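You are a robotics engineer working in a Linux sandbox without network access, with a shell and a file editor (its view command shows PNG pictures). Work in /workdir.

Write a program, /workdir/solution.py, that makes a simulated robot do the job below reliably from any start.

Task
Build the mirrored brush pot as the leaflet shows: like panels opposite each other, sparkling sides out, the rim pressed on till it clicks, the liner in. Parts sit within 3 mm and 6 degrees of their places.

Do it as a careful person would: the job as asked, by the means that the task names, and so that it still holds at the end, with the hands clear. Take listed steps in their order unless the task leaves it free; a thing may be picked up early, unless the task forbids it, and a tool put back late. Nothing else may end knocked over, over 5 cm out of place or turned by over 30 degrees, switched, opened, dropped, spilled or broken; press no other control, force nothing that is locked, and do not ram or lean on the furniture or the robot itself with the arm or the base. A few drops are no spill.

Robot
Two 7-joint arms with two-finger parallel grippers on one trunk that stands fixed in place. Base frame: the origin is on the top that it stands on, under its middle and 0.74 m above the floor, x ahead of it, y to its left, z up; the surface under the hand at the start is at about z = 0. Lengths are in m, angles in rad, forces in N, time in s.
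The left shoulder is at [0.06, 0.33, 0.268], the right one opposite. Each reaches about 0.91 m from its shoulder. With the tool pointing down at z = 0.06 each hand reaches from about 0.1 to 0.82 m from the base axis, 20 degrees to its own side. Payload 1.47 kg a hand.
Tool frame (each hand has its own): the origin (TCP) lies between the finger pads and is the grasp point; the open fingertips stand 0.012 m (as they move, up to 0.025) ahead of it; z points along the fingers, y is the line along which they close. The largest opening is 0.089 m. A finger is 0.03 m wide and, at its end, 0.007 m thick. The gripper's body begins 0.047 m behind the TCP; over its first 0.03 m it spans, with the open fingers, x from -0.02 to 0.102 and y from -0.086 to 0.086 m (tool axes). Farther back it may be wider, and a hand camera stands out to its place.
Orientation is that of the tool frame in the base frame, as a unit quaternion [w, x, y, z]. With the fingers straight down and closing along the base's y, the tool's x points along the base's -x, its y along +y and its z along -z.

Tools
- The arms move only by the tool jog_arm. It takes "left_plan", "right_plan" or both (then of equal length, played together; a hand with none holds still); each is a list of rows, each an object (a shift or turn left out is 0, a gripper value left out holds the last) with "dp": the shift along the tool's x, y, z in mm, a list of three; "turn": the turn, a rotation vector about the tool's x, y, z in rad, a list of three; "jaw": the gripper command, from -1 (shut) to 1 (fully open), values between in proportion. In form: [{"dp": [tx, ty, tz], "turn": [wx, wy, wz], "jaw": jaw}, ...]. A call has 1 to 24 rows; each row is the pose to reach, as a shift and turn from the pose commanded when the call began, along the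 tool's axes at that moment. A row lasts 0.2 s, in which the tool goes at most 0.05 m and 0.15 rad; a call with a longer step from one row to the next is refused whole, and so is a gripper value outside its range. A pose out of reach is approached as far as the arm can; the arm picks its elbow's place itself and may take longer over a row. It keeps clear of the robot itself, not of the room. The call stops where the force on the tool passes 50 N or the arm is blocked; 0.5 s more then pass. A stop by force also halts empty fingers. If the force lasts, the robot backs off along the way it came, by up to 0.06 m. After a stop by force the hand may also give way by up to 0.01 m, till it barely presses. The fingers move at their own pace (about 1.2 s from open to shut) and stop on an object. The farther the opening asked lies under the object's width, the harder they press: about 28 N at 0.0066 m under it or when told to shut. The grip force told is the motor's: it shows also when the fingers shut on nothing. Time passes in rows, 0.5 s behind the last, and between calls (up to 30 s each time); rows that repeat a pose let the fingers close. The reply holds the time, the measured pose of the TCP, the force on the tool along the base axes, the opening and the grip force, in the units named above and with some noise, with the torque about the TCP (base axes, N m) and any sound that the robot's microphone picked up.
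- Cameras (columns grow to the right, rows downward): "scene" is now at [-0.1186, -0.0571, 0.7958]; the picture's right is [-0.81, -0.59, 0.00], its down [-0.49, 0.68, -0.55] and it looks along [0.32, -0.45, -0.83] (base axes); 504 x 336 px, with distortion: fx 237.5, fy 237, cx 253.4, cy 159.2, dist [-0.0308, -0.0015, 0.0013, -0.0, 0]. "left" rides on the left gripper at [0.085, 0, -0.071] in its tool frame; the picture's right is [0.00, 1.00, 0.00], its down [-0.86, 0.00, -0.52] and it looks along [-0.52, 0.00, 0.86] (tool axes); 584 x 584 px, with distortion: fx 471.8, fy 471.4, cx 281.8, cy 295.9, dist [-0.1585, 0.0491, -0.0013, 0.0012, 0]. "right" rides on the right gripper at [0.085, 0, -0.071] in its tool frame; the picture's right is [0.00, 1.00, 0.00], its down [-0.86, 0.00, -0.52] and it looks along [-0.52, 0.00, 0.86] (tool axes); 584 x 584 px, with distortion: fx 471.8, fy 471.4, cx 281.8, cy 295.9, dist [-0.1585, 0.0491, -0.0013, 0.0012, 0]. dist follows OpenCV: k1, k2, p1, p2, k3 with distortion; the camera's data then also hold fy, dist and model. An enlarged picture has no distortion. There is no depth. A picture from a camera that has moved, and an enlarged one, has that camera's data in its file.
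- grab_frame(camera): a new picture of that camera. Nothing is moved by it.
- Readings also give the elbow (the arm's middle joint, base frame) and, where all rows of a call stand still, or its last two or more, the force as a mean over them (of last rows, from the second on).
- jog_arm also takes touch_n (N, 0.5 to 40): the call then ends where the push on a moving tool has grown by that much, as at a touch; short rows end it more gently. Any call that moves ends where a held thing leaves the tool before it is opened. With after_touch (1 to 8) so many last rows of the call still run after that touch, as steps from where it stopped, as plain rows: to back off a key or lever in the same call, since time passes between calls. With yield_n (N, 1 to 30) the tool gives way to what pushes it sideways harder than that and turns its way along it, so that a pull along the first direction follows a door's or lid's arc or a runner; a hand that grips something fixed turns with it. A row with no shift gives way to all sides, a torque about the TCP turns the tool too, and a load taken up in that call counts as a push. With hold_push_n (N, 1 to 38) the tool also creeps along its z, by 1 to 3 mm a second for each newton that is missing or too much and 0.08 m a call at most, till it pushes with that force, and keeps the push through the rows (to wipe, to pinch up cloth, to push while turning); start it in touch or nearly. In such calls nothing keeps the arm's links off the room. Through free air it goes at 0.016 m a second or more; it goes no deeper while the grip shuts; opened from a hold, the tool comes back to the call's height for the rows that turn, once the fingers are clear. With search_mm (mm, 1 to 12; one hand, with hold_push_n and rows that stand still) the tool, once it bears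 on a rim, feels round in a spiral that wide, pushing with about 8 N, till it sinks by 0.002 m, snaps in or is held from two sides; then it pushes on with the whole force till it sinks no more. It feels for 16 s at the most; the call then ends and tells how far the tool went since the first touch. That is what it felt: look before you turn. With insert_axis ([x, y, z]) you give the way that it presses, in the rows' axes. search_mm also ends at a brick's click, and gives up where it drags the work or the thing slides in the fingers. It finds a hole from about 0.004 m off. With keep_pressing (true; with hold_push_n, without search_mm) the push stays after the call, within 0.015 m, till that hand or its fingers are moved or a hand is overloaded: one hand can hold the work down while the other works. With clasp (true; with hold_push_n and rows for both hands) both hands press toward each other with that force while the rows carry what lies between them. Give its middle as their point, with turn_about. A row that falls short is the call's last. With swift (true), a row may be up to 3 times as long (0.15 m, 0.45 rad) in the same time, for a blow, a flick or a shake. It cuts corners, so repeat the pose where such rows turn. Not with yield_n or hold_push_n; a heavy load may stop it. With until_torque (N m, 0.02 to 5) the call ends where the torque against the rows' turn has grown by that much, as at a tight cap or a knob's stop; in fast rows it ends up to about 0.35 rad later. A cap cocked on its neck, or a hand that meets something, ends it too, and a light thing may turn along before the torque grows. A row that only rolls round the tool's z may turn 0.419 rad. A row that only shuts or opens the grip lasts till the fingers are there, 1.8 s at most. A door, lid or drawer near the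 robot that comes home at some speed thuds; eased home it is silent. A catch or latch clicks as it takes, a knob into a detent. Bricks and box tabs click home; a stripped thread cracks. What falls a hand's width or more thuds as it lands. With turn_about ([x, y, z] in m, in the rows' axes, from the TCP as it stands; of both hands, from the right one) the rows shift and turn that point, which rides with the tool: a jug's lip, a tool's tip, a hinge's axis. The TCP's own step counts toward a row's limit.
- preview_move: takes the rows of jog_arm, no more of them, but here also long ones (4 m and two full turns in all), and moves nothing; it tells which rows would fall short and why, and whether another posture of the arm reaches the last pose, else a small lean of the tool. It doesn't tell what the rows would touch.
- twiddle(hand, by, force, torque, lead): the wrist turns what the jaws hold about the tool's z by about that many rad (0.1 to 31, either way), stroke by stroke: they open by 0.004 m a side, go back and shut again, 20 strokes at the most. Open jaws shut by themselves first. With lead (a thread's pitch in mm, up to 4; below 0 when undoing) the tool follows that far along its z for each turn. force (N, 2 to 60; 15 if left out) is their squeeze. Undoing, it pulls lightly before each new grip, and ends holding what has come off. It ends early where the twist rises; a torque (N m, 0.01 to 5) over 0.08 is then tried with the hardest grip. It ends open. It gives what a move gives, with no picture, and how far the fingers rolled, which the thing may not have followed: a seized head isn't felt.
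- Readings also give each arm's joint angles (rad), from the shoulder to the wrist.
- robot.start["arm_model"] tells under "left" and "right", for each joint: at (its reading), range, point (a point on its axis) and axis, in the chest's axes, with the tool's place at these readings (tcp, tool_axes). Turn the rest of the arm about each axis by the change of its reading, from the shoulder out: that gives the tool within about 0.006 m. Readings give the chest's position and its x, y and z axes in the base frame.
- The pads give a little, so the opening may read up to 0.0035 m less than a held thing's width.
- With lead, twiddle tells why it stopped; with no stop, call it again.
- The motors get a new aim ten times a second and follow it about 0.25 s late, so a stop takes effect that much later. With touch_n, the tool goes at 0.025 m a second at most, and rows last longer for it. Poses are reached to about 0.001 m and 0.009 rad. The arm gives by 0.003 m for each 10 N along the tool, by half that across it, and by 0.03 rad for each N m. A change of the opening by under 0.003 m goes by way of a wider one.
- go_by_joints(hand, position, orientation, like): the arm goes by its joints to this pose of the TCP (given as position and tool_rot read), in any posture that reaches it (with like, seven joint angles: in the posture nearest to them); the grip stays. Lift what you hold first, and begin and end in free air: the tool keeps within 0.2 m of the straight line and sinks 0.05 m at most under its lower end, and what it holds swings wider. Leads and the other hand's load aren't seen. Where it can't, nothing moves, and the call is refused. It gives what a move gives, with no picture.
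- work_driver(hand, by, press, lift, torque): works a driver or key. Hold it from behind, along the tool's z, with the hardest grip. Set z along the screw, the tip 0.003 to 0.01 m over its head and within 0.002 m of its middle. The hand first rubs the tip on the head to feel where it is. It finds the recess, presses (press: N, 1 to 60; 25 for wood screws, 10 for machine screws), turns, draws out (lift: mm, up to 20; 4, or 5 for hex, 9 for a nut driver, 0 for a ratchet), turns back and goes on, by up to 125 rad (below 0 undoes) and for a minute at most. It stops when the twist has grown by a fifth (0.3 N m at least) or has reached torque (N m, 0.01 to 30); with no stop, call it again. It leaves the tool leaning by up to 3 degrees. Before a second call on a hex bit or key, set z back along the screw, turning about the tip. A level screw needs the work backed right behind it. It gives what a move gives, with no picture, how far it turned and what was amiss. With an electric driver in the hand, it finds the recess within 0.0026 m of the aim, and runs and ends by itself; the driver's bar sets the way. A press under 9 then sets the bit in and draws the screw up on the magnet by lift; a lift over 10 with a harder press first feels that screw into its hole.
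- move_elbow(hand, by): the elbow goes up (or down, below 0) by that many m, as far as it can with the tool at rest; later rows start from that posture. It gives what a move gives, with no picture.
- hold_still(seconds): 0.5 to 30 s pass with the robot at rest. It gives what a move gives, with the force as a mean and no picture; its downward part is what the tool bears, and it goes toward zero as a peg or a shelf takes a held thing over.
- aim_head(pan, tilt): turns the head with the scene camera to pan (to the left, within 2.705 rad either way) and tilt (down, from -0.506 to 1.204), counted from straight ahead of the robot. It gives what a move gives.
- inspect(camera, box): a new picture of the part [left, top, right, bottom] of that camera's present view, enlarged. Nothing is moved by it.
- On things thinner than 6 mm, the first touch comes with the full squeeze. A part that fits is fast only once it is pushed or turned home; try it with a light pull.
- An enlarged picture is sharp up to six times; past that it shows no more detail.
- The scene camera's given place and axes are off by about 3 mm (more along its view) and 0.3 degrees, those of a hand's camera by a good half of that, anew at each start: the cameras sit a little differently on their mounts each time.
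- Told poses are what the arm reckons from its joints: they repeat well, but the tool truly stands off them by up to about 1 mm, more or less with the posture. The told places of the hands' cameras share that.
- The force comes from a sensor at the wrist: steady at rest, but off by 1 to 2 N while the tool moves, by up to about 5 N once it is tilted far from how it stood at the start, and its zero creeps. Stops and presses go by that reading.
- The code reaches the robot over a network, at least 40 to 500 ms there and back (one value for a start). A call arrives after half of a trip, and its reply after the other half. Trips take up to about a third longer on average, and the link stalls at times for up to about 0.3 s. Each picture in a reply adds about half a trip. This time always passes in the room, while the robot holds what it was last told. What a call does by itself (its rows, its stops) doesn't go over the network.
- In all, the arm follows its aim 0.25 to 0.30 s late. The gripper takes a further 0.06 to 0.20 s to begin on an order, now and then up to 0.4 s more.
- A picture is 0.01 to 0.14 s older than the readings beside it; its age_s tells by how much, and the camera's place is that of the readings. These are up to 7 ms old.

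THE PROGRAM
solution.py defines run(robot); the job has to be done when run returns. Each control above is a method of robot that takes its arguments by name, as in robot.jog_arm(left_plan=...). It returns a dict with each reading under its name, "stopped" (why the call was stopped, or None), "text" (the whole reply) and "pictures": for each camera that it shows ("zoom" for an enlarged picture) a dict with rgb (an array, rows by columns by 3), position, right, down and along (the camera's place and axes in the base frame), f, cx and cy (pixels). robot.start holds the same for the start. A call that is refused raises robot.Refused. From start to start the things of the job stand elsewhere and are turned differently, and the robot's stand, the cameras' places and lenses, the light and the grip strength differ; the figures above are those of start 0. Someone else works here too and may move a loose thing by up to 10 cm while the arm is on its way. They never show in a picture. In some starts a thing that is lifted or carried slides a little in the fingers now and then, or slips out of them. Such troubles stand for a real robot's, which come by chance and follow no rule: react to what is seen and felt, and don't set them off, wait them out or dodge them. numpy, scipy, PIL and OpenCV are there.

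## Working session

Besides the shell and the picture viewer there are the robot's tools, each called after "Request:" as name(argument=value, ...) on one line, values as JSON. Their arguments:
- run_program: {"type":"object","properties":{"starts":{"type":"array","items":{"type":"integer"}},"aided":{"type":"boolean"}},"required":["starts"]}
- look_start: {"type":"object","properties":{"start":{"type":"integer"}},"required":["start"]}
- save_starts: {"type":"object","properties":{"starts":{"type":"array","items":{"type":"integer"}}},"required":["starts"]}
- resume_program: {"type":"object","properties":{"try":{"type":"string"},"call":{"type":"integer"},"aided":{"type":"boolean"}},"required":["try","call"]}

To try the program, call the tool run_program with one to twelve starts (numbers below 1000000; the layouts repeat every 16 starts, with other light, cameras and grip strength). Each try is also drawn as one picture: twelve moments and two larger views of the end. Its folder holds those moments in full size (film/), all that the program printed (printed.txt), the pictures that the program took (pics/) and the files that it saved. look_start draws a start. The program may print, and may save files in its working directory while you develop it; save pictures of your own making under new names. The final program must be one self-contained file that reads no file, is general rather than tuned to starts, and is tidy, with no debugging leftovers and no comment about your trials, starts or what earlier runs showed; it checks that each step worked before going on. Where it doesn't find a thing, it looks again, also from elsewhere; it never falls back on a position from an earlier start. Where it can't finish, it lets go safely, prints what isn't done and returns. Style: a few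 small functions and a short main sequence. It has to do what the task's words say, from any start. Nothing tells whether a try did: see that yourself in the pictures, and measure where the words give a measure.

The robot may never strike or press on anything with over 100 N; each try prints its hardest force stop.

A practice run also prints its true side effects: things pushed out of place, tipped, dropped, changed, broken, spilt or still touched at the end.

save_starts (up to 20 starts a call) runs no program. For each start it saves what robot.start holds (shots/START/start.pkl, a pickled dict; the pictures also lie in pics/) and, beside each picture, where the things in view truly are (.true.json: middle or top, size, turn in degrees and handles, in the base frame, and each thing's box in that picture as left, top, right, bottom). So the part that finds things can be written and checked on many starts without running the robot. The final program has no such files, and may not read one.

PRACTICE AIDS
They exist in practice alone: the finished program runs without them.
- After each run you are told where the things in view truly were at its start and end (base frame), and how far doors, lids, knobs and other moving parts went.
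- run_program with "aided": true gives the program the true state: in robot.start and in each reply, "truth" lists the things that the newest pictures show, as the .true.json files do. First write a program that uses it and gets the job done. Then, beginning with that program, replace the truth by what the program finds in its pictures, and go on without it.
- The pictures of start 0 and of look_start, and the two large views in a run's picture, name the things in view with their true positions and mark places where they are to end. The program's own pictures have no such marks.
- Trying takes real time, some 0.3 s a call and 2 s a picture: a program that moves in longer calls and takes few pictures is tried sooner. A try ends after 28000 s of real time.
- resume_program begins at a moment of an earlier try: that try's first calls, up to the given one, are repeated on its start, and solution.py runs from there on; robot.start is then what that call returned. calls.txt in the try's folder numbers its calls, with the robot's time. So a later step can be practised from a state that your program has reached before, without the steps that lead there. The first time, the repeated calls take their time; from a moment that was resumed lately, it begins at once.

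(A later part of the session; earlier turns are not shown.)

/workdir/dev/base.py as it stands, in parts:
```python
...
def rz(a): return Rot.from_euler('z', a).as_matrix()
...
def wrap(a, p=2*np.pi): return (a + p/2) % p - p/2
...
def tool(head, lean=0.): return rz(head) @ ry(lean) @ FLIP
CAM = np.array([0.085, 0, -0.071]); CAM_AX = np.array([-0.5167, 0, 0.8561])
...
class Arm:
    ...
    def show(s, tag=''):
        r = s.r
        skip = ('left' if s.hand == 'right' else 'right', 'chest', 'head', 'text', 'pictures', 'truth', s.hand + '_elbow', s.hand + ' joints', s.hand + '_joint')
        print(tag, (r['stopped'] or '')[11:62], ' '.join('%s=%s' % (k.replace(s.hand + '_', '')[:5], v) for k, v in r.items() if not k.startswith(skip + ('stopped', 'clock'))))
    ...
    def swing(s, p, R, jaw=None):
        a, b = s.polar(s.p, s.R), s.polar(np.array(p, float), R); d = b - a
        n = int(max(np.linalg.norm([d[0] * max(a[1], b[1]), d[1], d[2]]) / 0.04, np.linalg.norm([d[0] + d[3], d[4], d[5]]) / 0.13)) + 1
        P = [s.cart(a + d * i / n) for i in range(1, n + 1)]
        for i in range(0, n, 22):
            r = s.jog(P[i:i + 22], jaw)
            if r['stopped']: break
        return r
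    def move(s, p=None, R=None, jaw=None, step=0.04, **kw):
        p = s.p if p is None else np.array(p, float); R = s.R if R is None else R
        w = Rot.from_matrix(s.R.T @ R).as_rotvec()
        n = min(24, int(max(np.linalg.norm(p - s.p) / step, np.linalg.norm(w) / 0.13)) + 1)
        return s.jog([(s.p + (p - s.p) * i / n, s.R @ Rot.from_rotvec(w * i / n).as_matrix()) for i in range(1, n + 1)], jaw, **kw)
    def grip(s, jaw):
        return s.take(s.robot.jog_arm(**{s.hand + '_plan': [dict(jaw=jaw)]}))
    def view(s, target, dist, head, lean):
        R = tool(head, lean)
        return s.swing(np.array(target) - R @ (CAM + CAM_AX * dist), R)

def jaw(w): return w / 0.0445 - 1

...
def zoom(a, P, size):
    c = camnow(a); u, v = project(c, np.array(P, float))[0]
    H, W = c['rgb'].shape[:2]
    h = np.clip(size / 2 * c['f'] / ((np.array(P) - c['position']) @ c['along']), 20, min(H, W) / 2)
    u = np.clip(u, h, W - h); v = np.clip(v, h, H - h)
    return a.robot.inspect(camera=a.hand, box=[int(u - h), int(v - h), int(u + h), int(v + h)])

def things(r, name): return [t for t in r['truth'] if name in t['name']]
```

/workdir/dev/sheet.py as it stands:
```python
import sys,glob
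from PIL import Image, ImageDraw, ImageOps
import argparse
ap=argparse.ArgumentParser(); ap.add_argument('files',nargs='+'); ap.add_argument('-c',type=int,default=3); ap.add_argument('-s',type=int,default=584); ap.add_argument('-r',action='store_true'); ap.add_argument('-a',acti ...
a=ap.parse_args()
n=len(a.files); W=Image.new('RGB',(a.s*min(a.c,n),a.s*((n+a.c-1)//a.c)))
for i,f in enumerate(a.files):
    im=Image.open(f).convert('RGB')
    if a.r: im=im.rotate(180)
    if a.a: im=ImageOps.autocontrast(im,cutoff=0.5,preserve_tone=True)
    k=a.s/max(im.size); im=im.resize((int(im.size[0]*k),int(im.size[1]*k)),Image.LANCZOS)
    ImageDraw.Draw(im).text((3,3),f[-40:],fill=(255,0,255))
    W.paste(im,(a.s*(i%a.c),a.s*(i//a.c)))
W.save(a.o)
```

```bash
cd /workdir; head -17 runs/008_start4/printed.txt | cut -c1-600; python3 dev/sheet.py -r -a -c 5 -s 400 $(ls runs/008_start4/pics/*.png | grep -v /000 | head -9)  $(ls runs/008_start4/pics/*.png | tail -1)
```

```text
left  posit=[0.2963, 0.0121, 0.2537] tool_=[0.244, 0.662, 0.666, -0.242] force=[-0.5, -0.6, -0.4] torqu=[0.02, -0.07, 0.04] openi=0.089 gripp=0.1
down  posit=[0.1729, -0.1778, 0.1303] tool_=[0.002, 0.999, -0.051, 0.002] force=[-0.4, 0.4, -0.3] torqu=[-0.06, -0.06, -0.01] openi=0.0317 gripp=0.1
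fix  posit=[0.173, -0.178, 0.1302] tool_=[-0.001, 0.999, -0.051, -0.001] force=[0.1, 0.1, 0.1] torqu=[-0.01, 0.01, 0.0] openi=0.0317 gripp=0.1
grip  posit=[0.1729, -0.178, 0.1302] tool_=[-0.001, 0.999, -0.051, -0.001] force=[0.1, 0.3, 0.2] mean =[0.12, 0.17, 0.16] torqu=[-0.05, 0.01, -0.01] openi=0.016 gripp=28.1
lift  posit=[0.1728, -0.1781, 0.1497] tool_=[-0.001, 0.999, -0.052, -0.001] force=[0.5, 0.2, -0.6] torqu=[-0.03, 0.07, 0.0] openi=0.016 gripp=28.1
lift  posit=[0.1731, -0.179, 0.2795] tool_=[-0.001, 0.999, -0.052, -0.002] force=[0.1, 0.1, -0.8] torqu=[-0.01, 0.01, 0.0] openi=0.016 gripp=28.2
hover  posit=[0.3415, -0.3244, 0.1464] tool_=[0.0, 0.991, -0.132, 0.0] force=[0.2, 0.0, -0.7] torqu=[0.01, 0.04, 0.0] openi=0.016 gripp=27.5
[{'name': 'grooved post', 'centre': [0.116, -0.172, 0.079], 'size': [0.016, 0.016, 0.132], 'yaw': 174.0, 'tilt': 0, 'foot_top_z': [0.013, 0.145]}, {'name': 'grooved post', 'centre': [0.11, -0.23, 0.079], 'size': [0.016, 0.016, 0.132], 'yaw': 174.0, 'tilt': 0, 'foot_top_z': [0.013, 0.145]}, {'name': 'grooved post', 'centre': [0.341, -0.325, 0.094], 'size': [0.016, 0.016, 0.132], 'yaw': 165.0, 'tilt': 0, 'foot_top_z': [0.028, 0.16]}, {'name': 'grooved post', 'centre': [0.168, -0.235, 0.079], 'size': [0.016, 0.016, 0.132], 'yaw': 174.0, 'tilt': 0, 'foot_top_z': [0.013, 0.145]}] [ 0.3411 -0.3245  
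in 0.142  posit=[0.3407, -0.3241, 0.1421] tool_=[0.001, 0.992, -0.127, 0.0] force=[0.1, -0.1, -0.3] torqu=[0.01, 0.02, 0.0] openi=0.016 gripp=27.9
in 0.140  posit=[0.3408, -0.3252, 0.1396] tool_=[0.0, 0.991, -0.132, 0.002] force=[-0.5, 0.9, -0.4] torqu=[0.05, 0.06, 0.0] openi=0.016 gripp=27.7
in 0.138  posit=[0.3412, -0.3243, 0.1389] tool_=[0.001, 0.991, -0.132, 0.002] force=[-0.2, 0.0, -0.6] torqu=[0.03, 0.05, 0.0] openi=0.016 gripp=28.1
in 0.136  posit=[0.3413, -0.3245, 0.1357] tool_=[0.0, 0.992, -0.128, -0.002] force=[-0.1, -0.2, -0.9] torqu=[-0.09, -0.06, 0.0] openi=0.016 gripp=27.9
in 0.134  posit=[0.3413, -0.3244, 0.1343] tool_=[0.0, 0.991, -0.132, -0.002] force=[-0.1, -0.3, -0.5] torqu=[0.02, -0.06, 0.0] openi=0.016 gripp=28.0
in 0.132  posit=[0.3409, -0.325, 0.132] tool_=[-0.001, 0.991, -0.132, -0.001] force=[0.5, 0.4, -0.2] torqu=[0.0, -0.08, 0.0] openi=0.016 gripp=28.0
in 0.131  posit=[0.3412, -0.3245, 0.1322] tool_=[0.002, 0.992, -0.128, 0.001] force=[-1.2, 0.2, 2.8] torqu=[-0.08, 0.14, -0.02] openi=0.016 gripp=28.2
in 0.130  posit=[0.3418, -0.3245, 0.1321] tool_=[0.002, 0.991, -0.132, 0.001] force=[-1.8, 0.1, 6.9] torqu=[0.01, 0.15, 0.0] openi=0.016 gripp=27.5
in 0.129  posit=[0.3424, -0.325, 0.1318] tool_=[-0.003, 0.991, -0.132, 0.0] force=[-2.2, -1.0, 12.5] torqu=[-0.1, 0.2, -0.01] openi=0.016 gripp=27.5
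```

View /tmp/v.png

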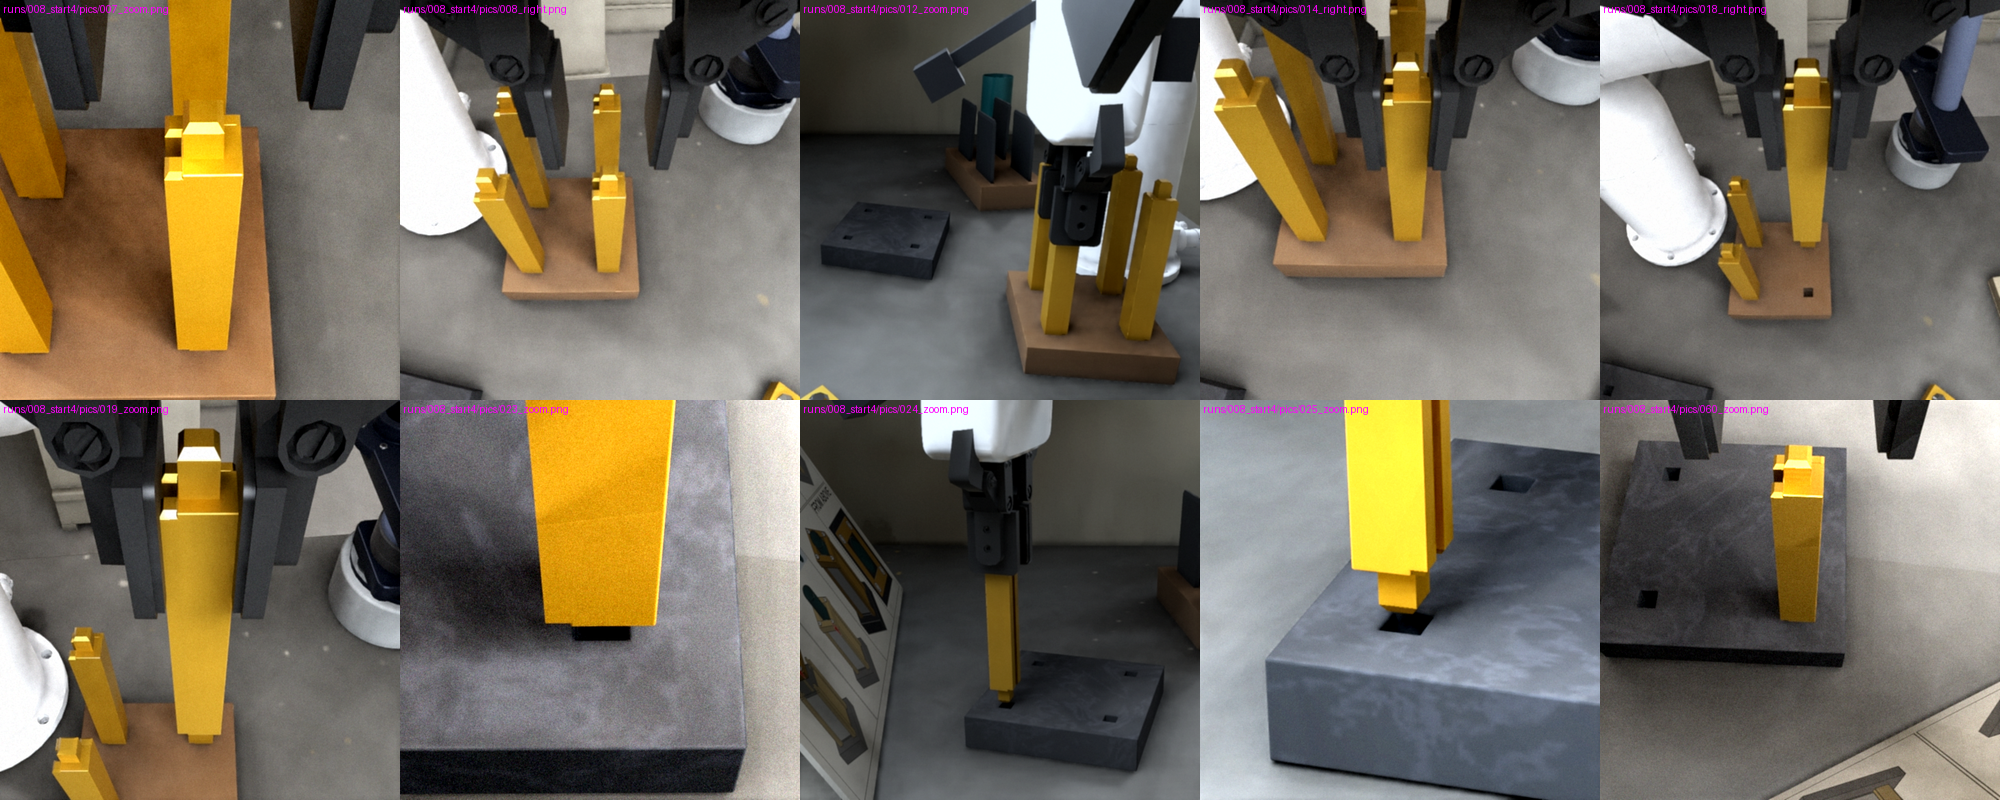

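```bash
cd /workdir; cat > dev/e2.py <<'E'
def alpha(a, p, h): return abs(wrap(h - np.arctan2(p[1] + 0.33, p[0] - 0.06)))
def at(p, z): return np.array([p[0], p[1], z])
def near(r, name, p):
    t = min(things(r, name), key=lambda t: np.linalg.norm(np.array(t['centre']) - p)); return t
def pick(a, p, h, w, name, size=0.1):
    R = tool(h); a.swing(at(p, 0.29), R, jaw=jaw(w))
    a.move(at(p, p[2] + 0.06), R); zoom(a, p - [0, 0, 0.03], size)
    a.move(p, R, touch_n=5); a.move(p, R); a.grip(-1); a.show('grip ' + name)
    a.move(a.p + [0, 0, 0.03], step=0.006); a.move(at(p, 0.29)); a.show('up')
def hover(a, p, h, name, size=0.12):
    R = tool(h); a.swing(at(p, 0.29), R); a.move(p, R); a.move(p, R)
    r = robot_.grab_frame(camera='right'); zoom(a, a.p - [0, 0, 0.11], size); t = near(r, name, p - [0, 0, 0.05]); print('  in hand', np.array(t['centre']) - a.p, t['yaw'] - np.degrees(h), t['tilt'])
def run(robot):
    global robot_; robot_ = robot
    a = Arm(robot); l = Arm(robot, 'left'); S = robot.start
    foot = things(S, 'foot')[0]; c = np.array(foot['centre']); fy = np.radians(foot['yaw'])
    l.move(l.p + [0, 0.08, 0.03])
    R = tool(np.pi / 2, 0.7); l.move(c + [0, 0, 0.1] - R @ (CAM + CAM_AX * 0.65), R)
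    for k, post in enumerate(things(S, 'grooved')):
        pc = np.array(post['centre']); py = np.radians(post['yaw']); ty = fy + k * np.pi / 2
        s = c + rz(ty) @ [-0.036, -0.036, 0]
        g = min(np.arange(4) * np.pi / 2, key=lambda g: max(alpha(a, pc, py + g), alpha(a, s, ty + g)))
        pick(a, at(pc, 0.13), py + g, 0.032, 'grooved')
        hover(a, at(s, 0.15), ty + g, 'grooved')
        a.move(at(s, 0.125), tool(ty + g), step=0.002, touch_n=5); a.show('seat')
        a.grip(jaw(0.032)); a.move(at(s, 0.2)); a.move(at(s, 0.29))
    for k, pan in zip((0, 2, 1, 3), things(S, 'mirror') + things(S, 'glitter')):
        pc = np.array(pan['centre']); py = np.radians(pan['yaw']); ty = fy + k * np.pi / 2
        s = c + rz(ty) @ [0, -0.036, 0]
        g = min((0, np.pi), key=lambda g: max(alpha(a, pc, py + g), alpha(a, s, ty + g)))
        pick(a, at(pc, 0.11), py + g, 0.022, 'panel')
        hover(a, at(s, 0.252), ty + g, pan['name'])
        zoom(l, at(s, 0.16), 0.14)
        a.move(at(s, 0.225), tool(ty + g), step=0.002, touch_n=5); a.show('enter')
        a.move(at(s, 0.12), tool(ty + g), step=0.005, touch_n=5); a.show('seat')
        a.grip(jaw(0.018)); a.move(at(s, 0.2)); a.move(at(s, 0.29))
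    rim = things(S, 'rim')[0]; pc = np.array(rim['centre']); py = np.radians(rim['yaw'])
    h = max(py + np.arange(4) * np.pi / 2, key=lambda h: np.linalg.norm(pc + tool(h) @ [0, 0.0375, 0] - a.base))
    pick(a, at(pc + tool(h) @ [0, 0.0375, 0], 0.027), h, 0.04, 'rim', 0.18)
    h = min(fy + np.arange(4) * np.pi / 2, key=lambda h: alpha(a, c, h)); s = c + tool(h) @ [0, 0.0375, 0]
    hover(a, at(s, 0.18), h, 'rim'); zoom(l, at(c, 0.15), 0.14)
    a.move(at(s, 0.15), tool(h), step=0.0015, touch_n=4); a.show('rim down'); zoom(l, at(c, 0.15), 0.14)
    a.grip(jaw(0.034)); a.move(at(s, 0.22)); r = zoom(l, at(c, 0.15), 0.14)
    for t in r['truth']: print(t['name'], rz(-fy) @ (np.array(t['centre']) - c) + [0, 0, .012], t['yaw'] - foot['yaw'], t['tilt'])
E
cat dev/base.py dev/e2.py > solution.py
```

```text
(no output)
```

Request:
run_program(starts=[13], aided=true)

```text
start 13: the program ran to its end; ended at 267 s after 171 calls; force stops 0; side effects: none; picture: runs/009_start13/film.png
truly, at the start (base frame, m): stone pot foot middle [0.255, -0.458, 0.012], turned -9.0 degrees; grooved post middle [0.254, -0.273, 0.079], turned -179.0 degrees; crushed mirror panel middle [0.277, -0.602, 0.064], turned -93.0 degrees; grooved post middle [0.255, -0.331, 0.079], turned -179.0 degrees; glitter panel middle [0.269, -0.695, 0.064], turned -93.0 degrees; grooved post middle [0.312, -0.272, 0.079], turned -179.0 degrees; crushed mirror panel middle [0.329, -0.604, 0.064], turned -93.0 degrees; grooved post middle [0.313, -0.33, 0.079], turned -179.0 degrees; glitter panel middle [0.321, -0.698, 0.064], turned -93.0 degrees; teal pot liner middle [0.201, -0.739, 0.068], turned -173.0 degrees; square pot rim middle [0.084, -0.16, 0.009], turned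 -151.0 degrees; braced canvas middle [0.27, -0.005, 0.008], turned 0.0 degrees; short frame moulding middle [0.275, 0.117, 0.011], turned -180.0 degrees; post block middle [0.284, -0.301, 0.012], turned -89.0 degrees; short frame moulding middle [0.275, 0.195, 0.011], turned -180.0 degrees; panel block middle [0.299, -0.65, 0.017], turned -93.0 degrees
truly, at the end (base frame, m): stone pot foot middle [0.255, -0.458, 0.012], turned -9.0 degrees; grooved post middle [0.213, -0.488, 0.079], turned -10.0 degrees; crushed mirror panel middle [0.249, -0.494, 0.078], turned -9.0 degrees; grooved post middle [0.284, -0.499, 0.079], turned 81.0 degrees; glitter panel middle [0.29, -0.464, 0.078], turned 81.0 degrees; grooved post middle [0.296, -0.428, 0.079], turned 171.0 degrees; crushed mirror panel middle [0.26, -0.422, 0.078], turned 171.0 degrees; grooved post middle [0.225, -0.416, 0.079], turned -99.0 degrees; glitter panel middle [0.22, -0.452, 0.078], turned -99.0 degrees; teal pot liner middle [0.201, -0.739, 0.068], turned -173.0 degrees; square pot rim middle [0.255, -0.458, 0.143], turned -9.0 degrees; panel block middle [0.298, -0.649, 0.017], turned -93.0 degrees; post block middle [0.284, -0.301, 0.012], turned -89.0 degrees; brush pot leaflet middle [0.507, -0.464, 0.133], turned -100.0 degrees; braced canvas middle [0.27, -0.005, 0.008], turned 0.0 degrees; short frame moulding middle [0.275, 0.117, 0.011], turned -180.0 degrees
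725, 0.001] force=[0.0, 0.0, -0.9] torqu=[-0.01, 0.0, 0.01] openi=0.004 gripp=25.7
  in hand [ 0.0002 -0.001  -0.0469] 0.0 0
enter  posit=[0.2908, -0.4635, 0.2253] tool_=[0.002, 0.763, 0.647, 0.0] force=[-0.1, -0.2, -0.5] torqu=[0.02, 0.0, 0.0] openi=0.004 gripp=25.9
seat row 22 (right hand): the force on the tool changed  posit=[0.291, -0.4636, 0.1252] tool_=[-0.001, 0.761, 0.649, 0.0] force=[-0.4, 0.2, 1.0] torqu=[0.02, 0.02, -0.01] openi=0.004 gripp=25.4
grip panel  posit=[0.3209, -0.6979, 0.1101] tool_=[0.0, -0.688, 0.725, -0.003] force=[0.2, -0.1, 0.1] mean =[0.13, -0.02, 0.07] torqu=[-0.02, -0.04, 0.0] openi=0.004 gripp=26.0
up  posit=[0.3219, -0.6987, 0.2903] tool_=[0.0, -0.688, 0.725, -0.001] force=[0.3, 0.0, -0.4] torqu=[-0.01, 0.04, -0.01] openi=0.004 gripp=25.6
  in hand [-0.0004  0.0004 -0.0463] -360.0 0
enter  posit=[0.2191, -0.453, 0.2256] tool_=[0.001, -0.647, 0.763, 0.001] force=[0.2, -0.3, -0.5] torqu=[0.02, 0.03, 0.01] openi=0.004 gripp=25.7
seat row 22 (right hand): the force on the tool changed  posit=[0.2197, -0.4521, 0.1242] tool_=[0.0, -0.652, 0.759, 0.0] force=[-0.5, 0.0, 1.0] torqu=[-0.01, 0.03, -0.02] openi=0.004 gripp=25.6
grip rim  posit=[0.0654, -0.1276, 0.0267] tool_=[-0.001, -0.251, 0.968, 0.003] force=[0.6, 0.1, 0.3] mean =[0.09, 0.03, 0.21] torqu=[0.05, 0.04, -0.01] openi=0.0193 gripp=28.0
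up  posit=[0.0651, -0.1284, 0.2893] tool_=[0.001, -0.251, 0.968, -0.001] force=[0.1, -0.1, -0.7] torqu=[0.01, 0.03, 0.0] openi=0.0187 gripp=28.0
  in hand [ 0.005   0.0369 -0.0176] 0.0 0
rim down row 15 (right hand): the force on the tool changed  posit=[0.2489, -0.4946, 0.1611] tool_=[0.0, 0.997, -0.081, -0.002] force=[-1.7, 0.3, 0.6] torqu=[0.08, -0.13, -0.1] openi=0.0187 gripp=27.6 heard=snap
stone pot foot [0.    0.    0.012] 0.0 0
grooved post [-0.0368 -0.0362  0.079 ] -1.0 0
crushed mirror panel [-0.0003 -0.0365  0.078 ] 0.0 0
grooved post [ 0.0351 -0.036   0.079 ] 90.0 0
glitter panel [ 0.0355 -0.0005  0.078 ] 90.0 0
grooved post [0.0358 0.036  0.079 ] 180.0 0
crushed mirror panel [-0.0007  0.0363  0.078 ] 180.0 0
grooved post [-0.0362  0.0368  0.079 ] -90.0 0
glitter panel [-0.0355  0.0005  0.078 ] -90.0 0
teal pot liner [-0.0094 -0.286   0.068 ] -164.0 0
square pot rim [0.    0.    0.143] 0.0 0
panel block [ 0.0723 -0.1819  0.017 ] -84.0 0
post block [0.0041 0.1596 0.012 ] -80.0 0
brush pot leaflet [0.2498 0.0335 0.133 ] -91.0 0
braced canvas [-0.056   0.4498  0.008 ] 9.0 0
short frame moulding [-0.0702  0.571   0.011 ] -171.0 0
```

```bash
cd /workdir; grep -E "^seat|^enter|in hand|heard" runs/009_start13/printed.txt | sed 's/tool_=[^]]*]//; s/torqu=[^]]*]//; s/(right hand): the force on the tool changed//' | cut -c1-200; python3 dev/sheet.py -r -a -c 5 -s 400 $(ls runs/009_start13/pics/*.png | tail -10); tail -8 runs/009_start13/calls.txt
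```

```text
  in hand [ 0.      0.0006 -0.0508] -270.0 0
seat row 13   posit=[0.2136, -0.4883, 0.13]  force=[-0.4, 0.5, 0.4]  openi=0.016 gripp=27.6
  in hand [-0.0006 -0.0003 -0.0509] -180.0 0
seat row 8  b posit=[0.2856, -0.4993, 0.1393]  force=[0.0, 0.0, -0.7]  openi=0.016 gripp=27.9
  in hand [ 0.0004 -0.0004 -0.0518] -180.0 0
seat row 13   posit=[0.2965, -0.4285, 0.1304]  force=[-0.3, -0.1, 0.5]  openi=0.016 gripp=27.7
  in hand [ 0.0007 -0.0002 -0.051 ] -450.0 0
seat row 13   posit=[0.2251, -0.4172, 0.1295]  force=[-0.3, 0.0, 0.5]  openi=0.016 gripp=27.6
  in hand [-0.0005  0.0004 -0.0449] 0.0 1
enter  posit=[0.2498, -0.4932, 0.2254]  force=[0.1, 0.0, -0.4]  openi=0.004 gripp=25.7
seat row 22   posit=[0.2497, -0.4938, 0.1237]  force=[0.0, -0.1, 0.6]  openi=0.004 gripp=25.8
  in hand [ 0.0007  0.0003 -0.0451] -180.0 0
enter  posit=[0.2608, -0.4227, 0.2255]  force=[-0.2, 0.0, -0.4]  openi=0.004 gripp=26.0
seat row 22   posit=[0.2606, -0.4215, 0.1231]  force=[0.0, -0.1, 0.7]  openi=0.004 gripp=25.6
  in hand [ 0.0002 -0.001  -0.0469] 0.0 0
enter  posit=[0.2908, -0.4635, 0.2253]  force=[-0.1, -0.2, -0.5]  openi=0.004 gripp=25.9
seat row 22   posit=[0.291, -0.4636, 0.1252]  force=[-0.4, 0.2, 1.0]  openi=0.004 gripp=25.4
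  in hand [-0.0004  0.0004 -0.0463] -360.0 0
enter  posit=[0.2191, -0.453, 0.2256]  force=[0.2, -0.3, -0.5]  openi=0.004 gripp=25.7
seat row 22   posit=[0.2197, -0.4521, 0.1242]  force=[-0.5, 0.0, 1.0]  openi=0.004 gripp=25.6
  in hand [ 0.005   0.0369 -0.0176] 0.0 0
rim down row 15   posit=[0.2489, -0.4946, 0.1611]  force=[-1.7, 0.3, 0.6]  openi=0.0187 gripp=27.6 heard=snap
164 260.6 s grab_frame
165 260.7 s inspect
166 260.8 s inspect
167 264.4 s jog_arm
168 264.4 s inspect
169 265.6 s jog_arm
170 266.6 s jog_arm
171 266.6 s inspect
```

View /tmp/v.png

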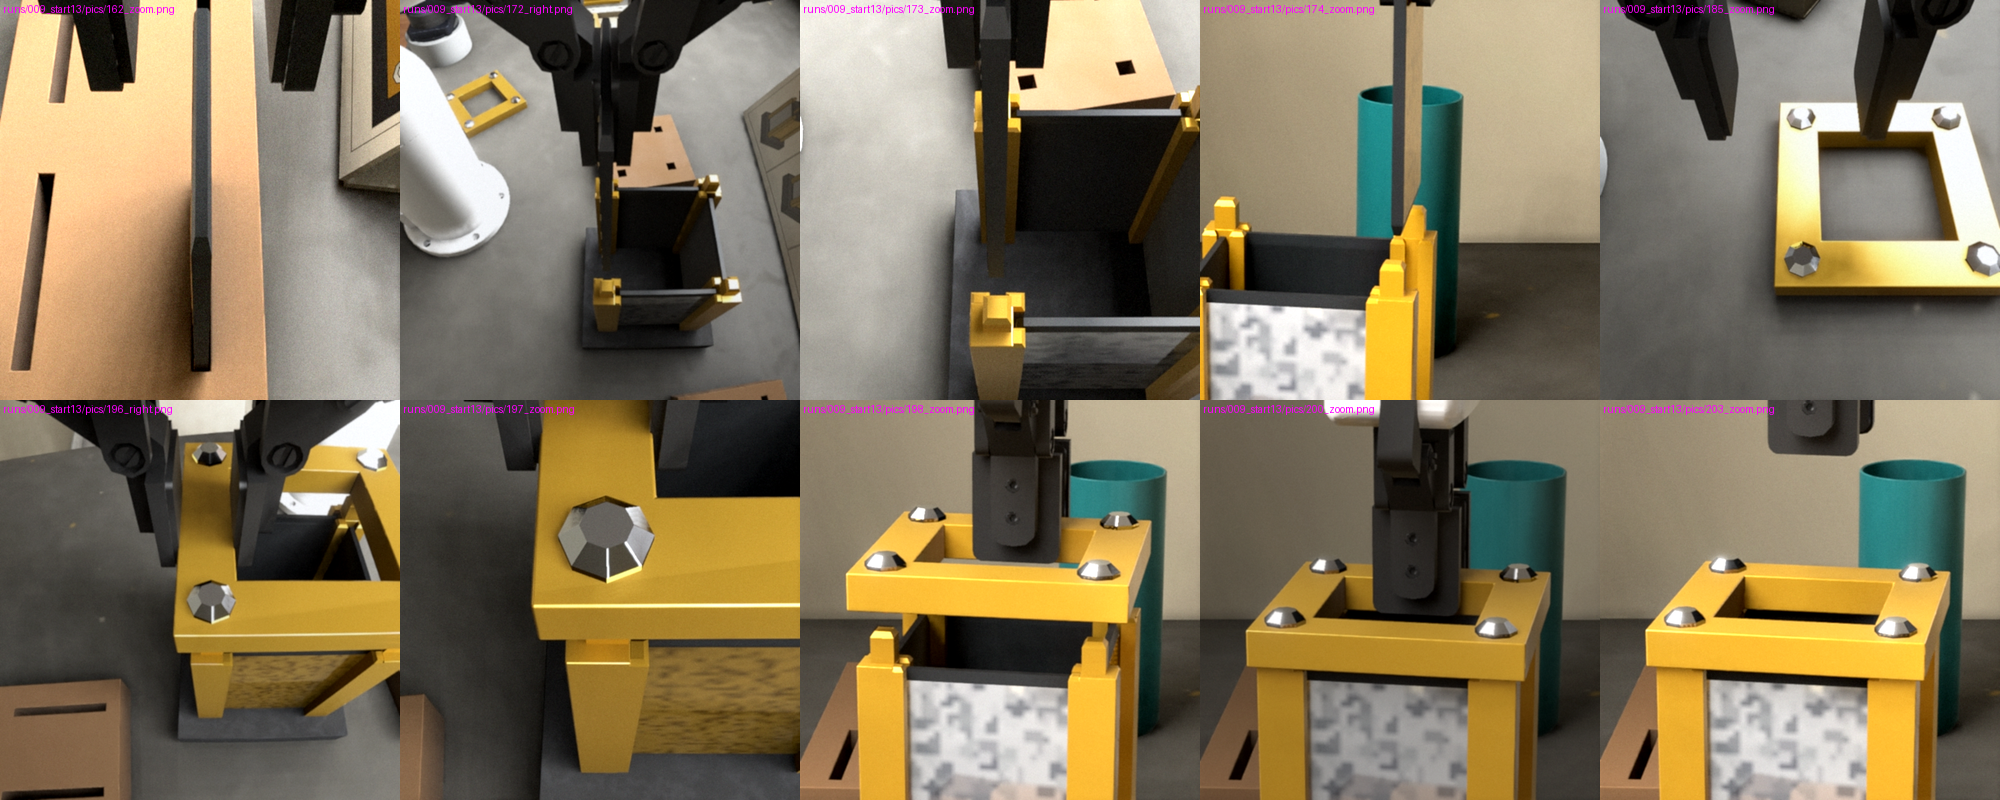

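```bash
cd /workdir; grep "^seat row 8" runs/009_start13/printed.txt | cut -c1-200; sed -n '/^def run/q;p' dev/e2.py > dev/e3.py; cat >> dev/e3.py <<'E'
def run(robot):
    global robot_; robot_ = robot
    a = Arm(robot); l = Arm(robot, 'left'); c = np.array([0.255, -0.458, 0.012])
    for dz in (-2, -2, 2, 2, 1, 1, 1, -3):
        a.move(a.p + [0, 0, dz / 1000]); a.show('dz %d' % dz)
    a.grip(jaw(0.034)); a.move(at(a.p, 0.29))
    p = np.array([0.201, -0.739, 0.136])
    pick(a, p, -1.2, 0.08, 'liner', 0.14)
    hover(a, at(c, 0.295), -0.157, 'liner')
    a.move(at(c, 0.27), step=0.002, touch_n=5); a.show('enter')
    a.move(at(c, 0.155), step=0.005, touch_n=5); a.show('seat'); zoom(l, at(c, 0.15), 0.14)
    a.grip(jaw(0.07)); a.show('open'); a.move(at(c, 0.24)); zoom(l, at(c, 0.15), 0.14); robot.grab_frame(camera='right')
E
cat dev/base.py dev/e3.py > solution.py
```

```text
seat row 8 (right hand): the force on the tool changed b posit=[0.2856, -0.4993, 0.1393] tool_=[-0.001, -0.65, 0.76, -0.001] force=[0.0, 0.0, -0.7] torqu=[0.01, 0.01, 0.0] openi=0.016 gripp=27.9
```

Request:
resume_program(try="009_start13", call=167, aided=true)

```text
start 13: the program ran to its end; ended at 300 s after 32 calls; force stops 0; side effects: none; picture: runs/010_start13/film.png
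truly, at the start (base frame, m): stone pot foot middle [0.255, -0.458, 0.012], turned -9.0 degrees; grooved post middle [0.254, -0.273, 0.079], turned -179.0 degrees; crushed mirror panel middle [0.277, -0.602, 0.064], turned -93.0 degrees; grooved post middle [0.255, -0.331, 0.079], turned -179.0 degrees; glitter panel middle [0.269, -0.695, 0.064], turned -93.0 degrees; grooved post middle [0.312, -0.272, 0.079], turned -179.0 degrees; crushed mirror panel middle [0.329, -0.604, 0.064], turned -93.0 degrees; grooved post middle [0.313, -0.33, 0.079], turned -179.0 degrees; glitter panel middle [0.321, -0.698, 0.064], turned -93.0 degrees; teal pot liner middle [0.201, -0.739, 0.068], turned -173.0 degrees; square pot rim middle [0.084, -0.16, 0.009], turned -151.0 degrees; braced canvas middle [0.27, -0.005, 0.008], turned 0.0 degrees; short frame moulding middle [0.275, 0.117, 0.011], turned -180.0 degrees; post block middle [0.284, -0.301, 0.012], turned -89.0 degrees; short frame moulding middle [0.275, 0.195, 0.011], turned -180.0 degrees; panel block middle [0.299, -0.65, 0.017], turned -93.0 degrees
truly, at the end (base frame, m): stone pot foot middle [0.254, -0.458, 0.012], turned -9.0 degrees; grooved post middle [0.213, -0.488, 0.079], turned -10.0 degrees; crushed mirror panel middle [0.249, -0.494, 0.078], turned -9.0 degrees; grooved post middle [0.284, -0.5, 0.079], turned 81.0 degrees; glitter panel middle [0.29, -0.465, 0.078], turned 81.0 degrees; grooved post middle [0.296, -0.428, 0.079], turned 171.0 degrees; crushed mirror panel middle [0.26, -0.422, 0.078], turned 171.0 degrees; grooved post middle [0.225, -0.417, 0.079], turned -99.0 degrees; glitter panel middle [0.22, -0.452, 0.078], turned -99.0 degrees; teal pot liner middle [0.255, -0.458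, 0.092], turned -111.0 degrees; square pot rim middle [0.254, -0.458, 0.143], turned -9.0 degrees; post block middle [0.284, -0.301, 0.012], turned -89.0 degrees; brush pot leaflet middle [0.507, -0.464, 0.133], turned -100.0 degrees; panel block middle [0.298, -0.649, 0.017], turned -93.0 degrees; braced canvas middle [0.27, -0.005, 0.008], turned 0.0 degrees; short frame moulding middle [0.275, 0.117, 0.011], turned -180.0 degrees
dz -2  posit=[0.2489, -0.4948, 0.1612] tool_=[0.0, 0.997, -0.081, -0.003] force=[-2.5, 1.1, 3.3] torqu=[0.0, -0.27, -0.07] openi=0.0187 gripp=28.3
dz -2  posit=[0.2489, -0.4948, 0.1611] tool_=[-0.001, 0.997, -0.081, -0.003] force=[-0.7, 1.8, 6.9] torqu=[-0.12, 0.02, 0.13] openi=0.0187 gripp=27.5
dz 2  posit=[0.2489, -0.4948, 0.1611] tool_=[0.0, 0.997, -0.081, -0.003] force=[0.6, 0.2, 2.3] torqu=[0.02, 0.23, 0.06] openi=0.0187 gripp=28.0
dz 2  posit=[0.2489, -0.4948, 0.1612] tool_=[0.0, 0.997, -0.081, -0.003] force=[-1.2, -0.5, -1.1] torqu=[0.1, -0.09, -0.15] openi=0.0187 gripp=27.9
dz 1  posit=[0.2489, -0.4948, 0.1632] tool_=[0.0, 0.997, -0.081, -0.003] force=[0.3, -0.1, -0.5] torqu=[-0.02, 0.04, -0.01] openi=0.0187 gripp=28.1 heard=pop
dz 1  posit=[0.249, -0.4949, 0.1638] tool_=[0.0, 0.997, -0.081, -0.003] force=[0.5, 0.0, -0.5] torqu=[-0.04, 0.08, -0.01] openi=0.0187 gripp=28.3
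dz 1  posit=[0.249, -0.4951, 0.1646] tool_=[0.0, 0.997, -0.081, -0.003] force=[0.3, -0.1, -0.6] torqu=[-0.02, 0.04, 0.0] openi=0.0187 gripp=27.8
dz -3  posit=[0.2487, -0.4951, 0.1613] tool_=[-0.001, 0.997, -0.081, -0.003] force=[-0.4, -0.3, -0.9] torqu=[-0.1, -0.16, -0.05] openi=0.0187 gripp=28.1 heard=snap
grip liner  posit=[0.2011, -0.7385, 0.136] tool_=[0.002, 0.824, -0.566, -0.002] force=[0.2, -0.1, 0.2] mean =[0.1, -0.03, 0.14] torqu=[0.01, 0.02, 0.0] openi=0.0533 gripp=27.6
up  posit=[0.2004, -0.7388, 0.2904] tool_=[0.002, 0.825, -0.566, -0.002] force=[0.5, -0.1, -0.5] torqu=[0.0, 0.07, -0.01] openi=0.0533 gripp=26.8
  in hand [ 0.0004  0.0005 -0.067 ] -104.00456261644608 0
enter  posit=[0.2545, -0.4577, 0.2694] tool_=[-0.002, 0.997, -0.077, 0.0] force=[0.1, -0.2, -0.5] torqu=[0.0, 0.0, 0.01] openi=0.0533 gripp=27.3
seat row 22 (right hand): the force on the tool changed  posit=[0.2553, -0.4579, 0.17] tool_=[-0.001, 0.997, -0.078, 0.0] force=[0.1, 0.6, 0.9] torqu=[-0.05, 0.07, -0.01] openi=0.0533 gripp=26.8
open  posit=[0.2553, -0.4578, 0.17] tool_=[-0.001, 0.997, -0.078, 0.0] force=[0.2, -0.2, -0.2] mean =[0.17, 0.0, 0.07] torqu=[0.03, 0.02, 0.0] openi=0.07 gripp=0.1
```

```bash
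cd /workdir; cat > dev/e4.py <<'E'
def at(p, z): return np.array([p[0], p[1], z])
def bearing(p): return np.arctan2(p[1] + 0.33, p[0] - 0.06)
def run(robot):
    a = Arm(robot); l = Arm(robot, 'left'); out = []; T = {}
    def keep(tag, r):
        for t in r['truth']: T[t['name']] = t
        out.append(dict(tag=tag, pic=list(r['pictures'].values())[0], truth=r['truth'], p=a.p, R=a.R, q=a.r['right_joint angles'], text=a.r['text']))
    l.move(at(l.p, 0.38)); l.move([0.36, 0.2, 0.38])
    a.move(at(a.p, 0.42))
    for b in np.radians([-80, -35, 10, 55]):
        a.swing(a.base + [0.3 * np.cos(b), 0.3 * np.sin(b), 0.42], tool(b, -0.45)); keep('survey', robot.grab_frame(camera='right'))
    c = np.array(T['stone pot foot']['centre']); b = bearing(c)
    r = max(np.linalg.norm((c - a.base)[:2]), 0.17); p = a.base + [r * np.cos(b), r * np.sin(b), 0.22]
    a.swing(at(p, 0.3), tool(b + 1.7))
    for al in (1.7, 0, -1.7):
        a.swing(p, tool(b + al)); keep('cal', zoom(a, at(c, 0.024), 0.18))
    a.move(at(a.p, 0.3))
    c = np.array(T['panel block']['centre']); h = np.radians(T['panel block']['yaw'] + 90)
    for lean in (0.0, -1.0):
        a.view(at(c, 0.075), 0.32, h, lean); keep('panels', zoom(a, at(c, 0.075), 0.22))
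    pickle.dump(out, open('data.pkl', 'wb'))
E
cat dev/base.py dev/e4.py > solution.py
```

```text
(no output)
```

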